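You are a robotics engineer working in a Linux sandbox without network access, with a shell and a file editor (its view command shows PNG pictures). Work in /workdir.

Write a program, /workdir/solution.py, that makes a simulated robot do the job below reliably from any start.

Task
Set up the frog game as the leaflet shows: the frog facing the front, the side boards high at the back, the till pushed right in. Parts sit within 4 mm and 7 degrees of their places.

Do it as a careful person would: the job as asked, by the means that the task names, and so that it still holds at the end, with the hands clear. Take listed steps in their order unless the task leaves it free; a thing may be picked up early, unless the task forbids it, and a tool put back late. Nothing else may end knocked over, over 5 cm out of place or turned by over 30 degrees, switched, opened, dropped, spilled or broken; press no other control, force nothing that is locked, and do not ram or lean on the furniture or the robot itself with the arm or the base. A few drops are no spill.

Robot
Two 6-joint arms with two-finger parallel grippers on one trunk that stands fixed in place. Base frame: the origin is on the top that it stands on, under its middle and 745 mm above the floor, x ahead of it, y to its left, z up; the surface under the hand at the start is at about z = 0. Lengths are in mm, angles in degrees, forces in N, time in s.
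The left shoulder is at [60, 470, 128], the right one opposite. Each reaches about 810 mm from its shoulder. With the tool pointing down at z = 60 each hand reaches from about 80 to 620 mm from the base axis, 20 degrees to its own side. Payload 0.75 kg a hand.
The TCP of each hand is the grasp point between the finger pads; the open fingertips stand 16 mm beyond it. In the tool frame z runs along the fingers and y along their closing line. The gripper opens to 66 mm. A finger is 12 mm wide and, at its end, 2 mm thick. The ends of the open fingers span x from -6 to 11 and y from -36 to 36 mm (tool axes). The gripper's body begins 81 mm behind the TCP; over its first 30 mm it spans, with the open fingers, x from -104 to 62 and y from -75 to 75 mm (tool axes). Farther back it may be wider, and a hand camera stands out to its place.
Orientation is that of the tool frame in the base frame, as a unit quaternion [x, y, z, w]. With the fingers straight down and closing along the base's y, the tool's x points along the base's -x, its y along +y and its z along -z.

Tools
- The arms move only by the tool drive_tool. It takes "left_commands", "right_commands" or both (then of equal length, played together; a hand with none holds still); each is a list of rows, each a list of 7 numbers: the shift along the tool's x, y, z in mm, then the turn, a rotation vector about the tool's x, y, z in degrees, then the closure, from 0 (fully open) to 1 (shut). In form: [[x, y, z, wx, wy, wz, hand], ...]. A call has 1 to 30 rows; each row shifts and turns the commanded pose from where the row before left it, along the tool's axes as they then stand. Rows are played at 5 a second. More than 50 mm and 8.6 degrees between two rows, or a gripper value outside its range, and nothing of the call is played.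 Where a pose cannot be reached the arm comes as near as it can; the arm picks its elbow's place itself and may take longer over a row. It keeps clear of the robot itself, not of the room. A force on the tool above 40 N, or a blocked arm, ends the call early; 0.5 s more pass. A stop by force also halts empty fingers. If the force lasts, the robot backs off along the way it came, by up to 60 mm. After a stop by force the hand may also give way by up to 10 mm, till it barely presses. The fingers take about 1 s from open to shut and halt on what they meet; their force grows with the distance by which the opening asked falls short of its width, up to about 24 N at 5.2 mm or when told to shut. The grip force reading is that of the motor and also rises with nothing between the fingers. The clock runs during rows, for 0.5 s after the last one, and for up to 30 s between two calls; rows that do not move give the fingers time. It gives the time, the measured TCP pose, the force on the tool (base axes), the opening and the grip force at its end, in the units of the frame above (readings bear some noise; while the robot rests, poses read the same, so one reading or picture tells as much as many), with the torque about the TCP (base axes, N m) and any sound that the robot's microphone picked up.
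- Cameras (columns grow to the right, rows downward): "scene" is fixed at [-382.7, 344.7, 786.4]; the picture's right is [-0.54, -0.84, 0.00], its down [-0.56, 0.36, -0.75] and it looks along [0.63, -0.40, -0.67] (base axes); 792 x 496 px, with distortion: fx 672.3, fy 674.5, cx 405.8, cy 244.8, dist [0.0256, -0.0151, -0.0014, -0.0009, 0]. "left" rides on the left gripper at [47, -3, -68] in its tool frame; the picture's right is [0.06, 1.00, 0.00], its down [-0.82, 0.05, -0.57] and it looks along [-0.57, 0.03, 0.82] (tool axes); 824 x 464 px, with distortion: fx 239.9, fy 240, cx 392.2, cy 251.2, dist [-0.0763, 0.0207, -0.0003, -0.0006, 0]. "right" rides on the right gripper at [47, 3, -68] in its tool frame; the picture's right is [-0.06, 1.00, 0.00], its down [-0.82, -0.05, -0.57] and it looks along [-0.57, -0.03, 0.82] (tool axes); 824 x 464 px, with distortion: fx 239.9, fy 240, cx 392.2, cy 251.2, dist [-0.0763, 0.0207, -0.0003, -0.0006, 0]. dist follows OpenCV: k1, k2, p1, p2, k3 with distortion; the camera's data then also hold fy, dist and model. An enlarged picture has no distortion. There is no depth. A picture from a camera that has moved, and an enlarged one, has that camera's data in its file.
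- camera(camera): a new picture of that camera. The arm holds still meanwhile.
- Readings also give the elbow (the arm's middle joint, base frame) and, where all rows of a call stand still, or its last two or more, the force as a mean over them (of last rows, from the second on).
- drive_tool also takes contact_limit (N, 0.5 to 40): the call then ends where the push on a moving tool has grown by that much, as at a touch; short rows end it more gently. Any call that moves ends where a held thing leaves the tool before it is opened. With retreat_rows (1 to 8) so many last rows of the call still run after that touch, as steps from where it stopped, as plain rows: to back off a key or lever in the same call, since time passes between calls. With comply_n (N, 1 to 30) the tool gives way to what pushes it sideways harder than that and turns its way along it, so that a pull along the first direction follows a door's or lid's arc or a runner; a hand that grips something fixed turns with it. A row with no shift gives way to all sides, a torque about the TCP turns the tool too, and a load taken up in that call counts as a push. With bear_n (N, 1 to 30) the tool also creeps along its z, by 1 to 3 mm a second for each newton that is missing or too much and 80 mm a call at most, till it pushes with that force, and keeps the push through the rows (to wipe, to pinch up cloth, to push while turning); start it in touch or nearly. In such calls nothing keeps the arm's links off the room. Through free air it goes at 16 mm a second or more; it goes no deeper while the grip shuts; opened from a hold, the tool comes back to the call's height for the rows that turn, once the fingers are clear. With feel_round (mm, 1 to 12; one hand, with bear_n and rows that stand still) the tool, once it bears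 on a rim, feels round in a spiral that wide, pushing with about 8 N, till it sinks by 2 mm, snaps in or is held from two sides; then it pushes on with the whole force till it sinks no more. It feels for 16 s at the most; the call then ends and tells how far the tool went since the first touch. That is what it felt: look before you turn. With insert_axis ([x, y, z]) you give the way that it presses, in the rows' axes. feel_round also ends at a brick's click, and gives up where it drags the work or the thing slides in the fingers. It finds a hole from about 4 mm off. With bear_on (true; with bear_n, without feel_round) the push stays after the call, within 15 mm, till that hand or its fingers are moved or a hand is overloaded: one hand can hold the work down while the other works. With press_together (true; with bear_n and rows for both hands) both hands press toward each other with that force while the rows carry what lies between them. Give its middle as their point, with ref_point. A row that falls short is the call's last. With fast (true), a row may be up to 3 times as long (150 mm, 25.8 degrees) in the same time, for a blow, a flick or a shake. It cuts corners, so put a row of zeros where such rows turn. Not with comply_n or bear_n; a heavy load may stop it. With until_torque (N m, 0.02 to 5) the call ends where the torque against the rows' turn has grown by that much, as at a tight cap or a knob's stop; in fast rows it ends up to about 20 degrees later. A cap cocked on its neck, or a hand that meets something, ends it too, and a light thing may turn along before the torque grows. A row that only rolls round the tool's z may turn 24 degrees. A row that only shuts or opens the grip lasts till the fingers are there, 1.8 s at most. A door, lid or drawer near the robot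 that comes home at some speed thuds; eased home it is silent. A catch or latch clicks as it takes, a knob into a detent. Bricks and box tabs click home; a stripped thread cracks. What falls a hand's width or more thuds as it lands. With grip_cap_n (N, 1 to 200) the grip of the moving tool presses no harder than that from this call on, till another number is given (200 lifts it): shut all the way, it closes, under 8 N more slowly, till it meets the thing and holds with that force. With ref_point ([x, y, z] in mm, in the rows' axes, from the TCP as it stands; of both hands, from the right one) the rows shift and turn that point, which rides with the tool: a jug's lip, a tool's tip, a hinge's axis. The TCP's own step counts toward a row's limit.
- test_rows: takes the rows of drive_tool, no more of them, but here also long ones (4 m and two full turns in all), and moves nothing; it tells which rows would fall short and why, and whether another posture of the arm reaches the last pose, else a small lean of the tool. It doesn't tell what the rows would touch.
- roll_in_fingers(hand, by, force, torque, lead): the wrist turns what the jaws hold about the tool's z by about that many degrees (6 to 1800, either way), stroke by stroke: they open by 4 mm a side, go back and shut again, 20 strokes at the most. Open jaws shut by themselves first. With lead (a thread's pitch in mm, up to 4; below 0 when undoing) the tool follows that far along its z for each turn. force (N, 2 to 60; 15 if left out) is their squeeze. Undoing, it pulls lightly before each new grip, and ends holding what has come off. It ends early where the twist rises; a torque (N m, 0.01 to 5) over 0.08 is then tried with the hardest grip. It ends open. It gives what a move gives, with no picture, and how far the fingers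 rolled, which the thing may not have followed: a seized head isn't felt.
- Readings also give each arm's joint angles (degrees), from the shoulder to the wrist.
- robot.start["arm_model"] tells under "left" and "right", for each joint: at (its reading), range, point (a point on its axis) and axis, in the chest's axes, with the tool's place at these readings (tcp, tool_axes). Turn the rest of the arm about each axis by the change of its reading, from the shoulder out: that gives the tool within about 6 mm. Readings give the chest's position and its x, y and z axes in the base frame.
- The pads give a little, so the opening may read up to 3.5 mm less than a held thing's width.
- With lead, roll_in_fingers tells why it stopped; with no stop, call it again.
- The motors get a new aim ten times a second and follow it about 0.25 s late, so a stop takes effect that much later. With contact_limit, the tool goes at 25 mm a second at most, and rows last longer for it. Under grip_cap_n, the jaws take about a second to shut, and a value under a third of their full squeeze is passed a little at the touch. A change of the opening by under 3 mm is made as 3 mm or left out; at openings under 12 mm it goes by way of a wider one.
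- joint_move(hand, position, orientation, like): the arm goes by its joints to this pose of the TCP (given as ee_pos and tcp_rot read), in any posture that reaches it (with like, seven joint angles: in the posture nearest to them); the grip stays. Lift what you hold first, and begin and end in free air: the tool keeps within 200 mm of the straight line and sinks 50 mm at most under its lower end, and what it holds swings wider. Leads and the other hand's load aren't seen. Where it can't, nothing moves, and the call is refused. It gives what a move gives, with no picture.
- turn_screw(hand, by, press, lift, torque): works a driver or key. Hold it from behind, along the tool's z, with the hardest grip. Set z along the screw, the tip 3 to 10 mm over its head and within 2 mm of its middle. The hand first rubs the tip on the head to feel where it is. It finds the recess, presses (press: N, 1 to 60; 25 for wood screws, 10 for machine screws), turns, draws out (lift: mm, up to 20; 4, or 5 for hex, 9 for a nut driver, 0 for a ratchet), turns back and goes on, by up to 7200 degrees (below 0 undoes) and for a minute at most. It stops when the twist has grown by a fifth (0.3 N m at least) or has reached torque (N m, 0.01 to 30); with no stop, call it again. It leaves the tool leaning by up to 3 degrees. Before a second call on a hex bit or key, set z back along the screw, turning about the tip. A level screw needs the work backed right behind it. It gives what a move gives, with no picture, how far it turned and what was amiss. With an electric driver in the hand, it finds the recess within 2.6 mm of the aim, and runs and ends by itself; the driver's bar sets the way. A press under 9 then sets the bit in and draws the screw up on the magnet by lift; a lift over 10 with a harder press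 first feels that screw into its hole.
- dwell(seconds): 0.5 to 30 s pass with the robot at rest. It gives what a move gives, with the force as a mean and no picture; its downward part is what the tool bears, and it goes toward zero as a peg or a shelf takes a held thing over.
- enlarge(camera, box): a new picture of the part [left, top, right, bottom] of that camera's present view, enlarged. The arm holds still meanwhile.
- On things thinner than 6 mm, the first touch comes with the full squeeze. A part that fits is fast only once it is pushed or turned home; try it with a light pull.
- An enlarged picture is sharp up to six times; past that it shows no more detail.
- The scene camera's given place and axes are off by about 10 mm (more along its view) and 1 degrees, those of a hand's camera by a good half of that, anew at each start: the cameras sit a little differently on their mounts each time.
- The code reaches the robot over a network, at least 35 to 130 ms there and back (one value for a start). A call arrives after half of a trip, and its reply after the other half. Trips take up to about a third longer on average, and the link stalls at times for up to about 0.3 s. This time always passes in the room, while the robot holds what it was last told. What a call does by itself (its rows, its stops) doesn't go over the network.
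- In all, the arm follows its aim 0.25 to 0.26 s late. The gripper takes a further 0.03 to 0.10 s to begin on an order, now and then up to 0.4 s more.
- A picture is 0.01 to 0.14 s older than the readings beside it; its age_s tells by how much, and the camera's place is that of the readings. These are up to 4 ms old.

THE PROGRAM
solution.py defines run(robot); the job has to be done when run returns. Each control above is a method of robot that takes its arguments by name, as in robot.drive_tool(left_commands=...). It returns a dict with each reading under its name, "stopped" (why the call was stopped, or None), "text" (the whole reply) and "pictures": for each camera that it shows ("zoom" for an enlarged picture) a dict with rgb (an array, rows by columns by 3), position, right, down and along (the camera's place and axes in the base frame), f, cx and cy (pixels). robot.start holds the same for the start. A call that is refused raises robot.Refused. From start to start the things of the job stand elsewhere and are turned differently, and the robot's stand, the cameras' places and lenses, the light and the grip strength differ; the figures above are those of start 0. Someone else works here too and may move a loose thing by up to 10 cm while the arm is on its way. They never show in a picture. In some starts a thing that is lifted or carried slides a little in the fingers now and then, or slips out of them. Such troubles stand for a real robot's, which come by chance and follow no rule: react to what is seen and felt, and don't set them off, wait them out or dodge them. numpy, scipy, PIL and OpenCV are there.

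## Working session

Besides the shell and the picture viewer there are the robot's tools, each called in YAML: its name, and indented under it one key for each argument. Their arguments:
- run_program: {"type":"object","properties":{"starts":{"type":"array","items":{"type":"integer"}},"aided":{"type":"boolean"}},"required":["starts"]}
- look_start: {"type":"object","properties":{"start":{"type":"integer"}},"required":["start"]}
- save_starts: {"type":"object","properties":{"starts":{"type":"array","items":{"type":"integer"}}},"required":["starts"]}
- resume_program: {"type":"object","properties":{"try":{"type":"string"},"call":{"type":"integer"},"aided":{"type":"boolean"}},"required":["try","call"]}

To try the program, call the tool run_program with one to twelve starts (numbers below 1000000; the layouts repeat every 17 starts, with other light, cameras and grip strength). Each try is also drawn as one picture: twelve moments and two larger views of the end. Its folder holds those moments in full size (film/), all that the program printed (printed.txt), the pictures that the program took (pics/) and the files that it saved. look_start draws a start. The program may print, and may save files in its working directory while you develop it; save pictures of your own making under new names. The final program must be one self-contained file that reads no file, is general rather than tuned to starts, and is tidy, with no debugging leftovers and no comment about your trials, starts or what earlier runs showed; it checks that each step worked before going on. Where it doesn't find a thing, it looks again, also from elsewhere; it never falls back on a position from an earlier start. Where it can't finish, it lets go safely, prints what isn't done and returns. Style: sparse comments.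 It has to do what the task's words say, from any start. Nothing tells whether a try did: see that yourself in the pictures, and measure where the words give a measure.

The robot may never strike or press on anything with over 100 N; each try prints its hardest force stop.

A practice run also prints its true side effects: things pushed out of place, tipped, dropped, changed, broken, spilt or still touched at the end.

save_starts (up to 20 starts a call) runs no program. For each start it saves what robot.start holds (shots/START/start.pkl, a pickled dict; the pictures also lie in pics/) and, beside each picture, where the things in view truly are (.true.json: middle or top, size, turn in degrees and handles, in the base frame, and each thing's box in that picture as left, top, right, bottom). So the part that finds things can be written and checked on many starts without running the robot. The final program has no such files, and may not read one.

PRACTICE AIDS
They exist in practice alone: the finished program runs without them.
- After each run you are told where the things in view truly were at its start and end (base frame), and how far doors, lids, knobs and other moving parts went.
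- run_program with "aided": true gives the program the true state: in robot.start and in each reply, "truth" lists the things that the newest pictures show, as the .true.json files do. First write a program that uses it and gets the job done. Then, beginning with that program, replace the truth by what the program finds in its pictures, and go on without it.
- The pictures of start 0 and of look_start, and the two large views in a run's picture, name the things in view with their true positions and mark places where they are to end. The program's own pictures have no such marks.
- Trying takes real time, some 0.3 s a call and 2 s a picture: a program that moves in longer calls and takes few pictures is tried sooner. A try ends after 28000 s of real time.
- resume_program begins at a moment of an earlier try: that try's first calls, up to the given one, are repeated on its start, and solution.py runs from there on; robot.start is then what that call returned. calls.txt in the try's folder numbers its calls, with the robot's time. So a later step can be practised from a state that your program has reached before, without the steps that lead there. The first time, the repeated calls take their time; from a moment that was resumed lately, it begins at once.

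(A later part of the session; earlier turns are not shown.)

```bash
cd /workdir; ls; cat build.sh; wc -l src/*.py dev/*.py; cat dev/rec.py
```

```text
build.sh
dev
pics
runs
shots
solution.py
src
start0
tools
#!/bin/bash
cd /workdir; cat src/[a-z]_*.py > dev/fg.py
    80 src/a_base.py
    99 src/b_solid.py
   135 src/c_models.py
   289 src/d_vision.py
   203 src/e_arm.py
    93 src/f_calibrate.py
    66 src/g_parts.py
   219 src/h_table.py
   284 src/i_game.py
    40 dev/ex.py
  1468 dev/fg.py
   115 dev/geo.py
    19 dev/kin.py
    22 dev/off.py
    39 dev/rec.py
    40 dev/survey.py
    32 dev/vz.py
  3243 total
"""development recorder: patches fg with logging"""
from vz import *
import fg, time
LOG=[]; SHOTS=[]; MOVES=[]
def log(*a):
    with open('log.txt','a') as f: print(*[np.round(x,2) if isinstance(x,(float,np.floating)) else x for x in a],file=f)
fg.log=log
_look=fg.Arm.look; _play=fg.Arm.play; TAG=['']
def look(self,*a,**k):
    v=_look(self,*a,**k)
    SHOTS.append(dict(tag=TAG[0],hand=self.hand,q=self.q-self.offsets,T=self.T,mount=self.mount.T,width=self.width,truth=self.robot.last.get('truth'),n=self.robot.n))
    v.n=self.robot.n
    return v
def play(self,path,shake=0.0,**k):
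    s=_play(self,path,shake,**k)
    MOVES.append((self.hand,np.any(shake),self.aim.copy(),self.q.copy(),self.bias.copy(),self.lead.copy(),self.force,s))
    if s: log('STOP',self.robot.n,self.hand,s,'|',self.robot.last['text'].split('\nt:')[0][:300])
    return s
fg.Arm.look=look; fg.Arm.play=play
class Spy:
    def __init__(s,r): s._r=r; s.start=r.start; s.Refused=r.Refused; s.n=0; s.last=r.start
    def __getattr__(s,k):
        f=getattr(s._r,k)
        def g(**kw):
            s.n+=1; s.last=f(**kw); return s.last
        return g
def dump(**k): pickle.dump(dict(shots=SHOTS,moves=MOVES,**k),open('data.pkl','wb'))

def show(v,tag):
    os.makedirs('v',exist_ok=True); im=draw(v,1,most=500); cv2.imwrite(f'v/{v.n:03d}_{tag}.jpg',im[...,::-1],[1,88])
    log('   [',v.n,tag,']')
import os
fg.show=show
def main(robot):
    t0=time.time(); robot=Spy(robot); g=Game(robot)
    try: g.run()
    finally:
        dump(C=g.cabinet,start={k:v for k,v in robot.start.items() if k!='pictures'},offsets={a.hand:a.offsets for a in (g.left,g.right)},mounts={a.hand:a.mount.T for a in (g.left,g.right)})
        print(round(time.time()-t0),'s real')
```

```bash
cd /workdir; cat src/a_base.py src/b_solid.py src/c_models.py
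```

```text
"""Sets up the frog game: frog, paddle wheel, bridges, back board, side boards, till.

Every part has a small solid model. Its edges are fitted to the hand cameras' pictures, both to
find the part and to steer it, in the fingers, onto its place on the cabinet.
"""
import cv2
import numpy as np
from scipy.spatial import ConvexHull
from scipy.spatial.transform import Rotation


# ---------------------------------------------------------------- poses (4 x 4, mm and degrees)

def pose(p=(0, 0, 0), R=None):
    T = np.eye(4)
    T[:3, 3] = p
    if R is not None:
        T[:3, :3] = R
    return T


def shift(x=0.0, y=0.0, z=0.0):
    return pose((x, y, z))


def turn(x=0.0, y=0.0, z=0.0):
    return pose(R=Rotation.from_rotvec([x, y, z], degrees=True).as_matrix())


def to_pose(v):
    return shift(*v[:3]) @ turn(*v[3:])


def to_vec(T):
    return np.r_[T[:3, 3], Rotation.from_matrix(T[:3, :3]).as_rotvec(degrees=True)]


def inv(T):
    return pose(-T[:3, :3].T @ T[:3, 3], T[:3, :3].T)


def apply(T, P):
    return np.asarray(P, float) @ T[:3, :3].T + T[:3, 3]


def norm(v):
    return np.linalg.norm(v, axis=-1)


def unit(v):
    return v / np.maximum(norm(v), 1e-9)[..., None]


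def wrap(angle):
    return (angle + 180) % 360 - 180


def yaw_of(T):
    return np.degrees(np.arctan2(T[1, 0] - T[0, 1], T[0, 0] + T[1, 1]))


def tilt_of(T):
    return np.degrees(np.arccos(np.clip(T[2, 2], -1, 1)))


def flat(x, y, yaw, z=0.0):
    c, s = np.cos(np.radians(yaw)), np.sin(np.radians(yaw))
    return np.array([[c, -s, 0, x], [s, c, 0, y], [0, 0, 1, z], [0, 0, 0, 1]])


def from_axes(origin, axes):
    u, _, vt = np.linalg.svd(np.transpose(axes))
    return pose(origin, u @ vt)


def down(x, y, z, yaw=0.0, lean=0.0):
    """A tool pose with the fingers down; they point towards the camera's side by lean."""
    return flat(x, y, yaw, z) @ turn(y=180 + lean)


# ---------------------------------------------------------------- solid models

class Solid:
    """A convex piece of one colour, with points along its edges. Unseen pieces only hide others."""

    def __init__(self, points, colour, seen=True, creases=False, step=1.0):
        points = np.asarray(points, float)
        hull = ConvexHull(points)
        eq = hull.equations
        self.points, self.colour = points[hull.vertices], colour
        self.planes = eq[np.unique(np.round(eq, 4) + 0.0, axis=0, return_index=True)[1]]
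        rows = []
        for i, (corners, others) in enumerate(zip(hull.simplices, hull.neighbors) if seen else ()):
            for k, j in enumerate(others):
                bend = eq[i, :3] @ eq[j, :3]
                if j < i or bend > 0.9999:
                    continue
                a, b = points[np.delete(corners, k)]
                n = max(1, int(norm(b - a) / step))
                along = a + (b - a) * ((np.arange(n) + 0.5) / n)[:, None]
                rest = np.r_[unit(b - a), eq[i, :3], eq[j, :3], creases and bend < 0.6]
                rows.append(np.c_[along, np.tile(rest, (n, 1))])
        self.edges = np.vstack(rows) if rows else np.zeros((0, 13))


class Model:
    """Solids, and the rims of upright round holes in them: (x, y, radius, top, colour)."""

    def __init__(self, solids, holes=()):
        self.solids = solids
        self.planes = np.vstack([s.planes for s in solids])
        self.starts = np.cumsum([0] + [len(s.planes) for s in solids[:-1]])
        self.points = np.vstack([s.points for s in solids])
        edges = [s.edges for s in solids]
        colours = [np.full(len(s.edges), s.colour) for s in solids]
        for x, y, r, top, colour in holes:
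            a = np.linspace(0, 2 * np.pi, max(24, int(6 * r)), endpoint=False)
            c, s, o = np.cos(a), np.sin(a), np.zeros(len(a))
            edges.append(np.c_[x + r * c, y + r * s, o + top, -s, c, o, o, o, o + 1, -c, -s, o, o])
            colours.append(np.full(len(a), colour))
        self.edges, self.colours = np.vstack(edges), np.concatenate(colours)
        self.rims = np.arange(len(self.edges)) >= sum(len(s.edges) for s in solids)
        self.solid_colours = np.array([s.colour for s in solids])
        self.skin = thinned(np.vstack([self.points, self.edges[:, :3]]), 10)
        self.bounds = np.array([self.points.min(0), self.points.max(0)])

    def distance(self, P, most=30.0):
        """About how far the nearest of the points lies outside the model."""
        P = P[((P > self.bounds[0] - most) & (P < self.bounds[1] + most)).all(1)]
        gaps = (P @ self.planes[:, :3].T + self.planes[:, 3]).astype(np.float32)
        return np.maximum.reduceat(gaps, self.starts, axis=1).min(initial=most)

    def cast(self, origin, rays):
        """How far along each ray the model begins (inf: missed), and the colour there."""
        slope = (rays @ self.planes[:, :3].T).astype(np.float32)
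        gap = (self.planes[:, :3] @ origin + self.planes[:, 3]).astype(np.float32)
        slope[slope == 0] = 1e-9
        t = -gap / slope
        enter = np.maximum.reduceat(np.where(slope < 0, t, -np.inf), self.starts, axis=1)
        leave = np.minimum.reduceat(np.where(slope > 0, t, np.inf), self.starts, axis=1)
        enter[(enter >= leave) | (enter <= 0)] = np.inf
        return enter.min(1), self.solid_colours[enter.argmin(1)]


def thinned(P, cell):
    return P[np.unique(np.round(P / cell), axis=0, return_index=True)[1]]


def filled(corners, step=15):
    """A grid of points between the eight corners of a box or wedge."""
    c = corners.reshape(2, 2, 2, 3)
    for axis in range(3):
        a, b = c.take(0, axis), c.take(1, axis)
        c = np.linspace(a, b, int(norm(b - a).max() / step) + 2, axis=axis)
    return c.reshape(-1, 3)


def box(xs, ys, zs):
    return np.array([(x, y, z) for x in xs for y in ys for z in zs], float)


def slab(outline, axis, span):
    """A flat outline drawn out along an axis."""
    return np.vstack([np.insert(np.array(outline, float), axis, s, axis=1) for s in span])


def lathe(centre, axis, profile, n=12):
    """Rings (place along the axis, radius) round an axis through centre."""
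    a = (np.arange(n) + 0.5) * 2 * np.pi / n
    ring = np.c_[np.cos(a), np.sin(a)]
    return np.vstack([slab(np.array(centre) + r * ring, axis, [s]) for s, r in profile])


def egg(centre, radii, lean=0.0):
    lat = np.radians(np.linspace(-78, 78, 7))
    ball = lathe((0, 0), 2, zip(np.sin(lat), np.cos(lat)), 14)
    return apply(shift(*centre) @ turn(x=lean), ball * radii)


# ---------------------------------------------------------------- the game's parts
# The cabinet's frame: origin on the table under its middle, x to its right, y to its back.

GREEN, BRASS, STEEL, RED, CREAM, WOOD, BROWN, BLACK = range(8)
TABLE_TINT, TABLE_LIGHT = (0.10, -0.10), 4.75
TOP = 62.0


def ramp(x, lo, hi):
    return np.clip((x - lo) / (hi - lo), 0, 1)


def tints(rgb):
    """Red and blue against green, and lightness, as logarithms."""
    R, G, B = np.moveaxis(np.log(rgb + 8), -1, 0)
    return R - G, B - G, G


def likeness(rgb, colour):
    """How well white-balanced pixels suit a colour, or one colour for each row, from 0 to 1."""
    if np.ndim(colour):
        out = np.zeros(rgb.shape[:-1], np.float32)
        for c in np.unique(colour):
            out[colour == c] = likeness(rgb[colour == c], c)
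        return out
    r, b, light = tints(rgb)
    if colour == GREEN:
        return ramp(r, 0.0, -0.12) * ramp(b, -0.6, -0.45)
    if colour == BRASS:
        return ramp(b, -0.35, -0.55) * ramp(r, 0.6, 0.45)
    if colour == STEEL:
        return ramp(r - b, 0.16, 0.08) * ramp(r, -0.2, -0.12) * ramp(light, 3.6, 4.0)
    if colour == RED:
        return ramp(r, 0.22, 0.4) * ramp(b, -0.38, -0.24)
    if colour == CREAM:
        return ramp(r + b, -0.02, -0.07) * ramp(b, -0.42, -0.3) * ramp(r, -0.12, -0.04)
    if colour == WOOD:
        return ramp(b, -0.16, -0.26) * ramp(b, -0.7, -0.55) * ramp(r, 0.5, 0.38) * ramp(r, 0.02, 0.1)
    if colour == BROWN:
        return ramp(r, 0.15, 0.3)
    return ramp(light, 4.5, 4.2) * ramp(np.abs(r), 0.25, 0.12)


def channel(x, y, yaw):
    """A brass post with a slot; (x, y) is the slot's closed end, which lies towards yaw."""
    cheeks = [slab([(3.5 * s, 0), (7.5 * s, 0), (7.5 * s, 32), (5 * s, 32), (3.5 * s, 29)], 0, (0, -8))
              for s in (-1, 1)]
    return [Solid(apply(flat(x, y, yaw, TOP), p), BRASS) for p in cheeks + [box((0, 2.5), (-7.5, 7.5), (0, 32))]]


def cabinet_model():
    solids = [Solid(box((-140, 140), (-110, 110), (TOP - 8, TOP)), GREEN),
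              Solid(box((-140, 140), (-110, 110), (0, 7)), BROWN, creases=True)]
    for s in (-1, 1):
        solids += [Solid(lathe((s * x, y), 2, [(TOP, 3), (TOP + 9.5, 3), (TOP + 11.2, 1.5)]), BRASS)
                   for x, y in ((20, 35), (56, -60), (114, -60))]
        solids += channel(119.2 * s, 100.2, 90 - 90 * s) + channel(131.1, 87.2 * s, 90 * s)
        solids += channel(-131.1, 87.2 * s, 90 * s)
        fork = (19.2 * s, 22.8 * s)
        solids.append(Solid(box(fork, (-68.9, -51.1), (TOP, TOP + 21)), BRASS))
        solids += [Solid(slab(np.array([(3.6, 21), (8.9, 21), (8.9, 34), (5.1, 34), (3.6, 31)]) * (t, 1)
                              + (-60, TOP), 0, fork), BRASS) for t in (-1, 1)]
        solids += [Solid(box((a * s, b * s), (-110, 110), (7, TOP - 8)), BROWN, creases=True)
                   for a, b in ((51.7, 58.5), (129, 140))]
    holes = ((-85, 45), (85, 45), (-85, -60), (0, -60), (85, -60))
    return Model(solids, [(x, y, 16.85, TOP, GREEN) for x, y in holes])


def frog_model():
    solids = [Solid(box((-27, 27), (-28, 28), (0, 12)), BRASS, creases=True),
              Solid(egg((0, 4, 26), (16, 22, 15)), BRASS),
              Solid(egg((0, -14.3, 46.7), (16.4, 16.6, 5.9), -31), BRASS),
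              Solid(egg((0, -17, 33), (16, 15, 3), 10), BRASS),
              Solid(egg((0, -16, 39.5), (13.6, 10.7, 5.2)), BROWN, seen=False)]
    for s in (-1, 1):
        solids += [Solid(egg((16.6 * s, 16.5, 19), (6.3, 10.5, 7.5)), BRASS),
                   Solid(egg((8.9 * s, -11, 52.2), (4.2, 4.2, 4.2)), BRASS)]
    return Model(solids, [(20 * s, 0, 3.7, 12, BRASS) for s in (-1, 1)])


def wheel_model():
    paddles = [Solid(apply(turn(x=a), box((-17, 17), (-19, 19), (-1.5, 1.5))), BRASS) for a in (45, 135)]
    return Model(paddles + [Solid(lathe((0, 0), 0, [(-29, 3), (29, 3)]), STEEL)])


def bridge_model():
    a = np.linspace(0, np.pi, 11)
    outer, inner = (np.vstack([(r, 0), np.c_[r * np.cos(a), 16 + r * np.sin(a)], (-r, 0)]) for r in (22.5, 19.5))
    solids = [Solid(slab(np.vstack([outer[k:k + 2], inner[k:k + 2]]), 1, (-9, 9)), STEEL) for k in range(12)]
    solids += [Solid(lathe((x, 0), 2, [(0, 8), (8, 8)], 20), STEEL, creases=True) for x in (-29, 29)]
    return Model(solids, [(x, 0, 3.6, 8, STEEL) for x in (-29, 29)])


def till_model():
    walls = (((-48, -44), (0, 84)), ((44, 48), (0, 84)), ((-48, 48), (0, 4)), ((-48, 48), (80, 84)))
    return Model([Solid(box(xs, ys, (0, 37)), WOOD) for xs, ys in walls] + [
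        Solid(box((-48, 48), (0, 84), (0, 4)), WOOD),
        Solid(box((-58, 58), (-8, 0), (2, 42)), RED),
        Solid(lathe((0, 21.5), 1, [(-8, 4.5), (-18, 4.5)]), BRASS),
        Solid(lathe((0, 21.5), 1, [(-18, 9), (-28, 9)], 16), BRASS)])


def obstacle(*pieces):
    return Model([Solid(p, BLACK, seen=False) for p in pieces])


def board_model(outline, colour):
    return Model([Solid(slab(outline, 1, (-3, 3)), colour)])


TIP, ROOT = box((-2.1, 8.3), (-0.1, 0.3), (16,)), box((-23.9, 20.4), (6, 26.8), (-45,))
KNUCKLE = box((-26, 22), (6, 38), (-45, -90))
FINGER = np.vstack([filled(np.stack([TIP, ROOT], 1), 8), filled(KNUCKLE)])
BLOCKS = (box((-22, 22), (-75, 75), (-81, -105)), box((34, 64), (-20, 20), (-58, -100)),
          box((-104, 35), (-25, 25), (-98, -145)), box((-35, 35), (-35, 35), (-145, -220)))
HAND = np.vstack([filled(b, 14) for b in BLOCKS])


def finger_model(width):
    """The two fingers in the tool's frame. Only their ends are fitted."""
    between = lambda s: TIP + s * (ROOT - TIP)
    pieces = ((TIP, between(0.62)), (between(0.6), ROOT), (between(0.62), KNUCKLE))
    return Model([Solid((np.vstack(p) + (0, width / 2, 0)) * (1, s, 1), BLACK, seen=k == 0)
                  for s in (-1, 1) for k, p in enumerate(pieces)])


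CABINET, FROG, WHEEL, BRIDGE, TILL = cabinet_model(), frog_model(), wheel_model(), bridge_model(), till_model()
BACK = board_model([(s * x, z) for s in (-1, 1) for x, z in ((118, 0), (118, 75), (90, 97), (45, 111), (0, 115))], CREAM)
SIDE = board_model([(-86, 0), (86, 0), (86, 75), (60, 75), (-86, 42)], RED)
BODY = obstacle(*BLOCKS)
RACK = obstacle(box((-75, 75), (-60, 60), (0, 24)))
LEAFLET = obstacle(slab([(0, 0), (193, 0), (112, 265)], 1, (-414, 6)))
MAST = obstacle(lathe((0, 0), 2, [(0, 48), (46, 48)]), lathe((0, 0), 2, [(46, 32), (600, 32)]))
ARM_FOOT = obstacle(lathe((0, 0), 2, [(0, 95), (130, 95), (250, 70)]))
```

```bash
cd /workdir; cat src/d_vision.py
```

```text
# ---------------------------------------------------------------- fitting models to pictures

class Frame:
    """A pose to be estimated. It is believed to within sigma, along and about its own axes."""

    def __init__(self, T, sigma=None):
        self.T, self.prior = T.copy(), T.copy()
        self.sigma = None if sigma is None else np.repeat(sigma, 6 // len(sigma)).astype(float)


def chained(frames):
    T = np.eye(4)
    for f in frames:
        T = T @ f.T
    return T


def camera_pose(picture):
    return from_axes(picture["position"], [picture[k] for k in ("right", "down", "along")])


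class View:
    """A picture, the chain of frames that leads to its camera, and the things in it."""

    def __init__(self, picture, chain):
        self.rgb = cv2.GaussianBlur(picture["rgb"].astype(np.float32), (0, 0), 0.6)
        self.f = np.array([picture["f"], picture.get("fy", picture["f"])])
        self.c = np.array([picture["cx"], picture["cy"]])
        self.dist = np.array(picture.get("dist", np.zeros(5)), float)
        self.size = np.array(self.rgb.shape[1::-1])
        self.chain, self.things = chain, []

    def add(self, model, chain, fitted=True):
        self.things.append((model, chain, fitted))
        return self

    def pixels(self, uv):
        return cv2.remap(self.rgb, uv.astype(np.float32), None, cv2.INTER_LINEAR, borderMode=cv2.BORDER_REPLICATE)

    def balance(self):
        """Balances the colours by the fingers (the first thing in view), then finely by the table."""
        model, chain, _ = self.things[0]

        def grey(solids):
            blend = lambda P: np.random.default_rng(0).dirichlet(np.full(len(P), 0.7), 300) @ P
            uv = self.project(apply(self.relative(chain), np.vstack([blend(s.points) for s in solids])))
            seen = self.pixels(uv[None, self.inside(uv)])[0] + 0.5
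            seen = seen[seen.sum(1) > min(20, 0.5 * seen.sum(1).max())]
            return np.median(seen[seen.sum(1) < 2 * np.percentile(seen.sum(1), 30)], 0)

        ends, roots = grey(model.solids[::3]), grey(model.solids[1::3] + model.solids[2::3])
        self.rgb *= (30 * roots[1] / roots / max(ends[1], roots[1])).astype(np.float32)
        r, b, light = tints(self.rgb[:self.size[1] // 2:4, ::4].reshape(-1, 3))
        seen, table = np.c_[r, b][light > 4], np.array(TABLE_TINT)
        for width in (0.06, 0.05, 0.04, 0.03, 0.03):
            weight = np.exp(-0.5 * (norm(seen - table) / width) ** 2)
            table = (weight @ seen + 20 * table) / (weight.sum() + 20)
        if weight.sum() > 0.06 * len(light) and norm(table - TABLE_TINT) < 0.13:
            dim = TABLE_LIGHT - weight @ light[light > 4] / weight.sum()
            self.rgb *= np.exp(1.08 * np.insert(TABLE_TINT - table, 1, 0) + dim).astype(np.float32)

    def relative(self, chain):
        return inv(chained(self.chain)) @ chained(chain)

    def project(self, P):
        xy = P[:, :2] / np.maximum(P[:, 2:], 1.0)
        x, y = xy.T
        k1, k2, p1, p2, k3 = self.dist
        r2 = x * x + y * y
        q = np.minimum(r2, 6.0)
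        xy = xy * (1 + q * (k1 + q * (k2 + q * k3)))[:, None]
        xy += np.c_[2 * p1 * x * y + p2 * (q + 2 * x * x), p1 * (q + 2 * y * y) + 2 * p2 * x * y]
        return xy * self.f + self.c

    def rays(self, uv):
        uv = np.asarray(uv, float).reshape(-1, 2)
        P = np.c_[(uv - self.c) / self.f, np.ones(len(uv))]
        for _ in range(8 if self.dist.any() else 0):
            P[:, :2] += (uv - self.project(P)) / self.f
        return P

    def at_height(self, uv, z):
        """Where the rays through these pixels pass the height z."""
        C = chained(self.chain)
        d = self.rays(uv) @ C[:3, :3].T
        return C[:3, 3] + d * ((z - C[2, 3]) / np.minimum(d[:, 2], -0.05))[:, None]

    def silhouettes(self, model, T):
        """The outline in the picture and the colour of each solid, the lowest first."""
        camera, out = inv(chained(self.chain)), []
        for solid in sorted(model.solids, key=lambda s: (s.points @ T[2, :3]).max()):
            P = apply(camera @ T, solid.points)
            if P[:, 2].max() > 10:
                uv = np.clip(self.project(P), -2000, 3000).astype(np.float32)
                out.append((cv2.convexHull(uv)[:, 0], solid.colour))
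        return out

    def clear(self):
        """1 where none of the modelled things is in the picture, else 0."""
        mask = np.ones(self.rgb.shape[:2], np.float32)
        for model, chain, _ in self.things:
            for outline, _ in self.silhouettes(model, chained(chain)):
                paint(mask, outline, 0)
        return mask

    def inside(self, uv, margin=3):
        return ((uv > margin) & (uv < self.size - 1 - margin)).all(1)

    def cast(self, rays):
        """Depth, colour and index of the nearest modelled thing along each ray."""
        depth = np.full(len(rays), np.inf)
        colour, index = np.full(len(rays), -1), np.full(len(rays), -1)
        for k, (model, chain, _) in enumerate(self.things):
            T = inv(self.relative(chain))
            t, c = model.cast(T[:3, 3], rays @ T[:3, :3].T)
            near = t < depth
            depth[near], colour[near], index[near] = t[near], c[near], k
        return depth, colour, index

    def outline(self, model, chain, most=400):
        """The model's visible edge points: place, outward normal in the picture, colour, crease."""
        T = self.relative(chain)
        E = model.edges
        sight = inv(T)[:3, 3] - E[:, :3]
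        a, b = (E[:, 6:9] * sight).sum(1) > 0, (E[:, 9:12] * sight).sum(1) > 0
        crease = a & b & (E[:, 12] > 0)
        P = apply(T, E[:, :3])
        uv = self.project(P)
        k = np.flatnonzero(((a != b) | crease) & (P[:, 2] > 15) & self.inside(uv))
        cell = 2.0
        while True:
            k = k[np.unique((uv[k] // cell) @ [1, 4096], return_index=True)[1]]
            if len(k) <= 1.5 * most:
                break
            cell *= 1.5
        E, P, uv, crease, colour = E[k], P[k], uv[k], crease[k], model.colours[k]
        along = self.project(P + 0.1 * E[:, 3:6] @ T[:3, :3].T) - uv
        normal = unit(along[:, ::-1] * [1, -1])
        out = self.project(P + 0.1 * (E[:, 6:9] + E[:, 9:12]) @ T[:3, :3].T) - uv
        normal *= np.where((out * normal).sum(1) < 0, -1, 1)[:, None]
        keep = norm(along) > 0.03 * self.f[0] / P[:, 2]
        keep &= self.cast(P / P[:, 2:])[0] > P[:, 2] - 0.5
        depth, beyond, _ = self.cast(self.rays(uv + 1.5 * normal))
        rim = model.rims[k]
        keep &= crease | rim | ((depth > P[:, 2] - 0.5) & (beyond != colour))
        return E[keep, :3], normal[keep], colour[keep], crease[keep]

    def match(self, model, chain, reach, most=400):
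        """Looks along each edge point's normal for the edge in the picture."""
        P, normal, colour, crease = self.outline(model, chain, most)
        if len(P) == 0:
            return P, normal, np.zeros((0, 2)), np.zeros(0)
        uv = self.project(apply(self.relative(chain), P))
        offsets = np.arange(-np.ceil(reach) - 4, np.ceil(reach) + 5)
        at = uv[:, None] + offsets[:, None] * normal[:, None]
        strip = sum(self.pixels(at + s * normal[:, None, ::-1] * [1, -1]) for s in (-1, 0, 1)) / 3
        inner, outer = strip[:, 1:-5], strip[:, 5:-1]
        slope = norm(strip[:, 4:-2] - strip[:, 2:-4])
        contrast = slope / (np.maximum(norm(inner), norm(outer)) + 20)
        own, other = likeness(inner, colour), likeness(outer, colour)
        agrees = np.where(crease[:, None], np.minimum(own, other), own * (1 - 0.8 * other))
        offsets = offsets[3:-3]
        quality = np.minimum(contrast / 0.1, 1) * agrees
        peak = (slope[:, 1:-1] >= slope[:, :-2]) & (slope[:, 1:-1] > slope[:, 2:])
        score = quality[:, 1:-1] * peak * np.exp(-0.7 * (offsets[1:-1] / reach) ** 2)
        i, j = np.arange(len(P)), score.argmax(1) + 1
        lo, mid, hi = slope[i, j - 1], slope[i, j], slope[i, j + 1]
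        found = offsets[j] + np.clip(0.5 * (hi - lo) / np.maximum(2 * mid - lo - hi, 1e-6), -0.5, 0.5)
        weight = quality[i, j] * (score[i, j - 1] > 0.08)
        return P, normal, uv + found[:, None] * normal, weight


def fit(views, reaches=(12, 6, 3, 2), most=400):
    """Moves all free frames till the models' edges lie on those in the pictures.

    Returns, by model, the share of its visible edge points that were met, and their number.
    """
    frames = []
    for v in views:
        for f in v.chain + [f for _, chain, fitted in v.things if fitted for f in chain]:
            if f.sigma is not None and f not in frames:
                frames.append(f)
    slot = {f: slice(6 * k, 6 * k + 6) for k, f in enumerate(frames)}
    for reach in reaches:
        matches = [(v, model, chain, *v.match(model, chain, reach, most))
                   for v in views for model, chain, fitted in v.things if fitted]
        for width in (0.6 * reach, 0.4 * reach, 0.25 * reach, 0.25 * reach):
            H, g = np.zeros((6 * len(frames),) * 2), np.zeros(6 * len(frames))
            met = {}
            for v, model, chain, P, normal, target, weight in matches:
                Q = apply(v.relative(chain), P)
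                uv = v.project(Q)
                miss = ((target - uv) * normal).sum(1)
                met.setdefault(model, []).extend((np.abs(miss) < 1.2) & (weight > 0.15))
                grad = np.stack([((v.project(Q + d) - uv) * normal).sum(1) for d in np.eye(3) * 0.01], 1) * 100
                J = np.zeros((len(P), len(g)))
                for sign, links in ((1, chain), (-1, v.chain)):
                    for k, f in enumerate(links):
                        if f in slot:
                            T = inv(v.relative(links[:k + 1]))
                            d = grad @ T[:3, :3].T
                            J[:, slot[f]] += sign * np.c_[d, np.radians(np.cross(apply(T, Q), d))]
                w = weight / (1 + (miss / (width + 0.3)) ** 2) ** 2 / (1 + 0.5 * width) ** 2
                H += J.T @ (J * w[:, None])
                g += J.T @ (miss * w)
            for f in frames:
                H[slot[f], slot[f]] += np.diag(f.sigma ** -2)
                g[slot[f]] += to_vec(inv(f.T) @ f.prior) / f.sigma ** 2
            step = np.linalg.solve(H, g) if frames else g
            for f in frames:
                f.T = f.T @ to_pose(step[slot[f]])
    for f in frames:
        f.spread = np.sqrt(np.diag(np.linalg.inv(H))[slot[f]])
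    return {model: (np.mean(m) if m else 0.0, len(m)) for model, m in met.items()}


def paint(canvas, outline, value):
    cv2.fillConvexPoly(canvas, np.round(outline * 16).astype(np.int32), value, shift=4)


def search(view, model, rests=(np.eye(4),), yaws=range(0, 360, 15), allowed=lambda p: True, seeds=6):
    """Poses on the table at which the model's silhouette covers its colours, the best first."""
    clear = view.clear()
    maps = {c: likeness(view.rgb, c).astype(np.float32) * clear for c in set(model.solid_colours)}
    middle = (model.points.min(0) + model.points.max(0)) / 2
    height = apply(rests[0], middle)[2]
    scale = view.f[0] / (chained(view.chain)[2, 3] - height)
    size = scale * norm(np.ptp(model.points, axis=0))
    main = model.solid_colours[0]
    heat = cv2.blur(cv2.GaussianBlur(maps[main], (0, 0), size / 8), (3, 3)) - 1.2 * cv2.blur(maps[main], (int(1.3 * size),) * 2)
    peaks = np.argwhere((heat == cv2.dilate(heat, np.ones((int(size / 3) + 1,) * 2))) & (heat > 0.04))
    peaks = sorted(peaks, key=lambda p: -heat[tuple(p)])
    places = [p for p in view.at_height(np.array(peaks)[:, ::-1], height) if allowed(p)] if peaks else []
    shrink = min(1.0, 60 / size)
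    maps = {c: cv2.resize(m, None, fx=shrink, fy=shrink, interpolation=cv2.INTER_AREA) for c, m in maps.items()}
    clear = cv2.resize(clear, None, fx=shrink, fy=shrink, interpolation=cv2.INTER_AREA)
    play = int(size * shrink / 4) + 2

    def slide(T):
        pieces = [((outline + 0.5) * shrink - 0.5, c) for outline, c in view.silhouettes(model, T)]
        if not pieces:
            return -1, T
        corners = np.vstack([outline for outline, _ in pieces])
        corner, span = np.floor(corners.min(0)) - 4, np.ceil(np.ptp(corners, axis=0)).astype(int) + 9
        if span.max() > 400:
            return -1, T
        labels = np.full(span[::-1], 255, np.uint8)
        for outline, c in pieces:
            paint(labels, outline - corner, int(c))
        ring = (cv2.erode(labels, np.ones((7, 7))) < 255) & (labels == 255)
        crop = lambda m: cv2.warpAffine(m, np.c_[np.eye(2), play - corner], tuple(span + 2 * play))
        overlap = lambda m, mask: cv2.matchTemplate(crop(m), mask.astype(np.float32), cv2.TM_CCORR)
        score = sum(2 * overlap(m, labels == c) for c, m in maps.items())
        score -= overlap(clear, labels < 255) + overlap(maps[main], ring)
        best = np.array(np.unravel_index(score.argmax(), score.shape))[::-1] - play
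        centre = view.project(apply(inv(chained(view.chain)) @ T, [middle]))
        a, b = view.at_height(np.r_[centre, centre + best / shrink], apply(T, middle)[2])
        return score.max() / (labels < 255).sum(), shift(*(b - a)) @ T

    found = []
    for x, y, _ in places[:seeds]:
        poses = [flat(0, 0, yaw) @ rest for rest in rests for yaw in yaws]
        tries = [slide(shift(*np.subtract((x, y), apply(T, middle)[:2])) @ T) for T in poses]
        found += [slide(T) for _, T in sorted(tries, key=lambda t: -t[0])[:6]]
    return sorted(found, key=lambda t: -t[0])


def find_leaflet(view):
    """The leaflet's pose, from the white margin along its foot and its near side; None if it isn't seen."""
    clear = view.clear()
    paper = (2 * likeness(view.rgb, STEEL) - 1) * clear
    face = lambda y, s: np.stack(np.broadcast_arrays(0.39 * s, y, 0.92 * s), 1)
    along, up = np.linspace(-400, -10, 40), np.linspace(10, 150, 20)
    inner = np.vstack([face(along, 5), face(-5, up)])
    outer = np.vstack([face(along, 0) - (8, 0, 0), face(10, up)])
    places = np.mgrid[250:620:5, -420:-60:6, 0:1].reshape(3, -1).T
    camera, best = inv(chained(view.chain)), (12, None)
    for yaw in range(-21, 22, 3):
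        def seen(P):
            uv = view.project(apply(camera, (places[:, None] + apply(flat(0, 0, yaw), P)).reshape(-1, 3)))
            return cv2.remap(paper, uv.astype(np.float32).reshape(len(places), -1, 2), None, cv2.INTER_LINEAR)

        score = np.minimum(seen(inner), -seen(outer)).sum(1)
        if score.max() > best[0]:
            best = score.max(), flat(*places[score.argmax(), :2], yaw)
    log("leaflet", best[0])
    return best[1]
```

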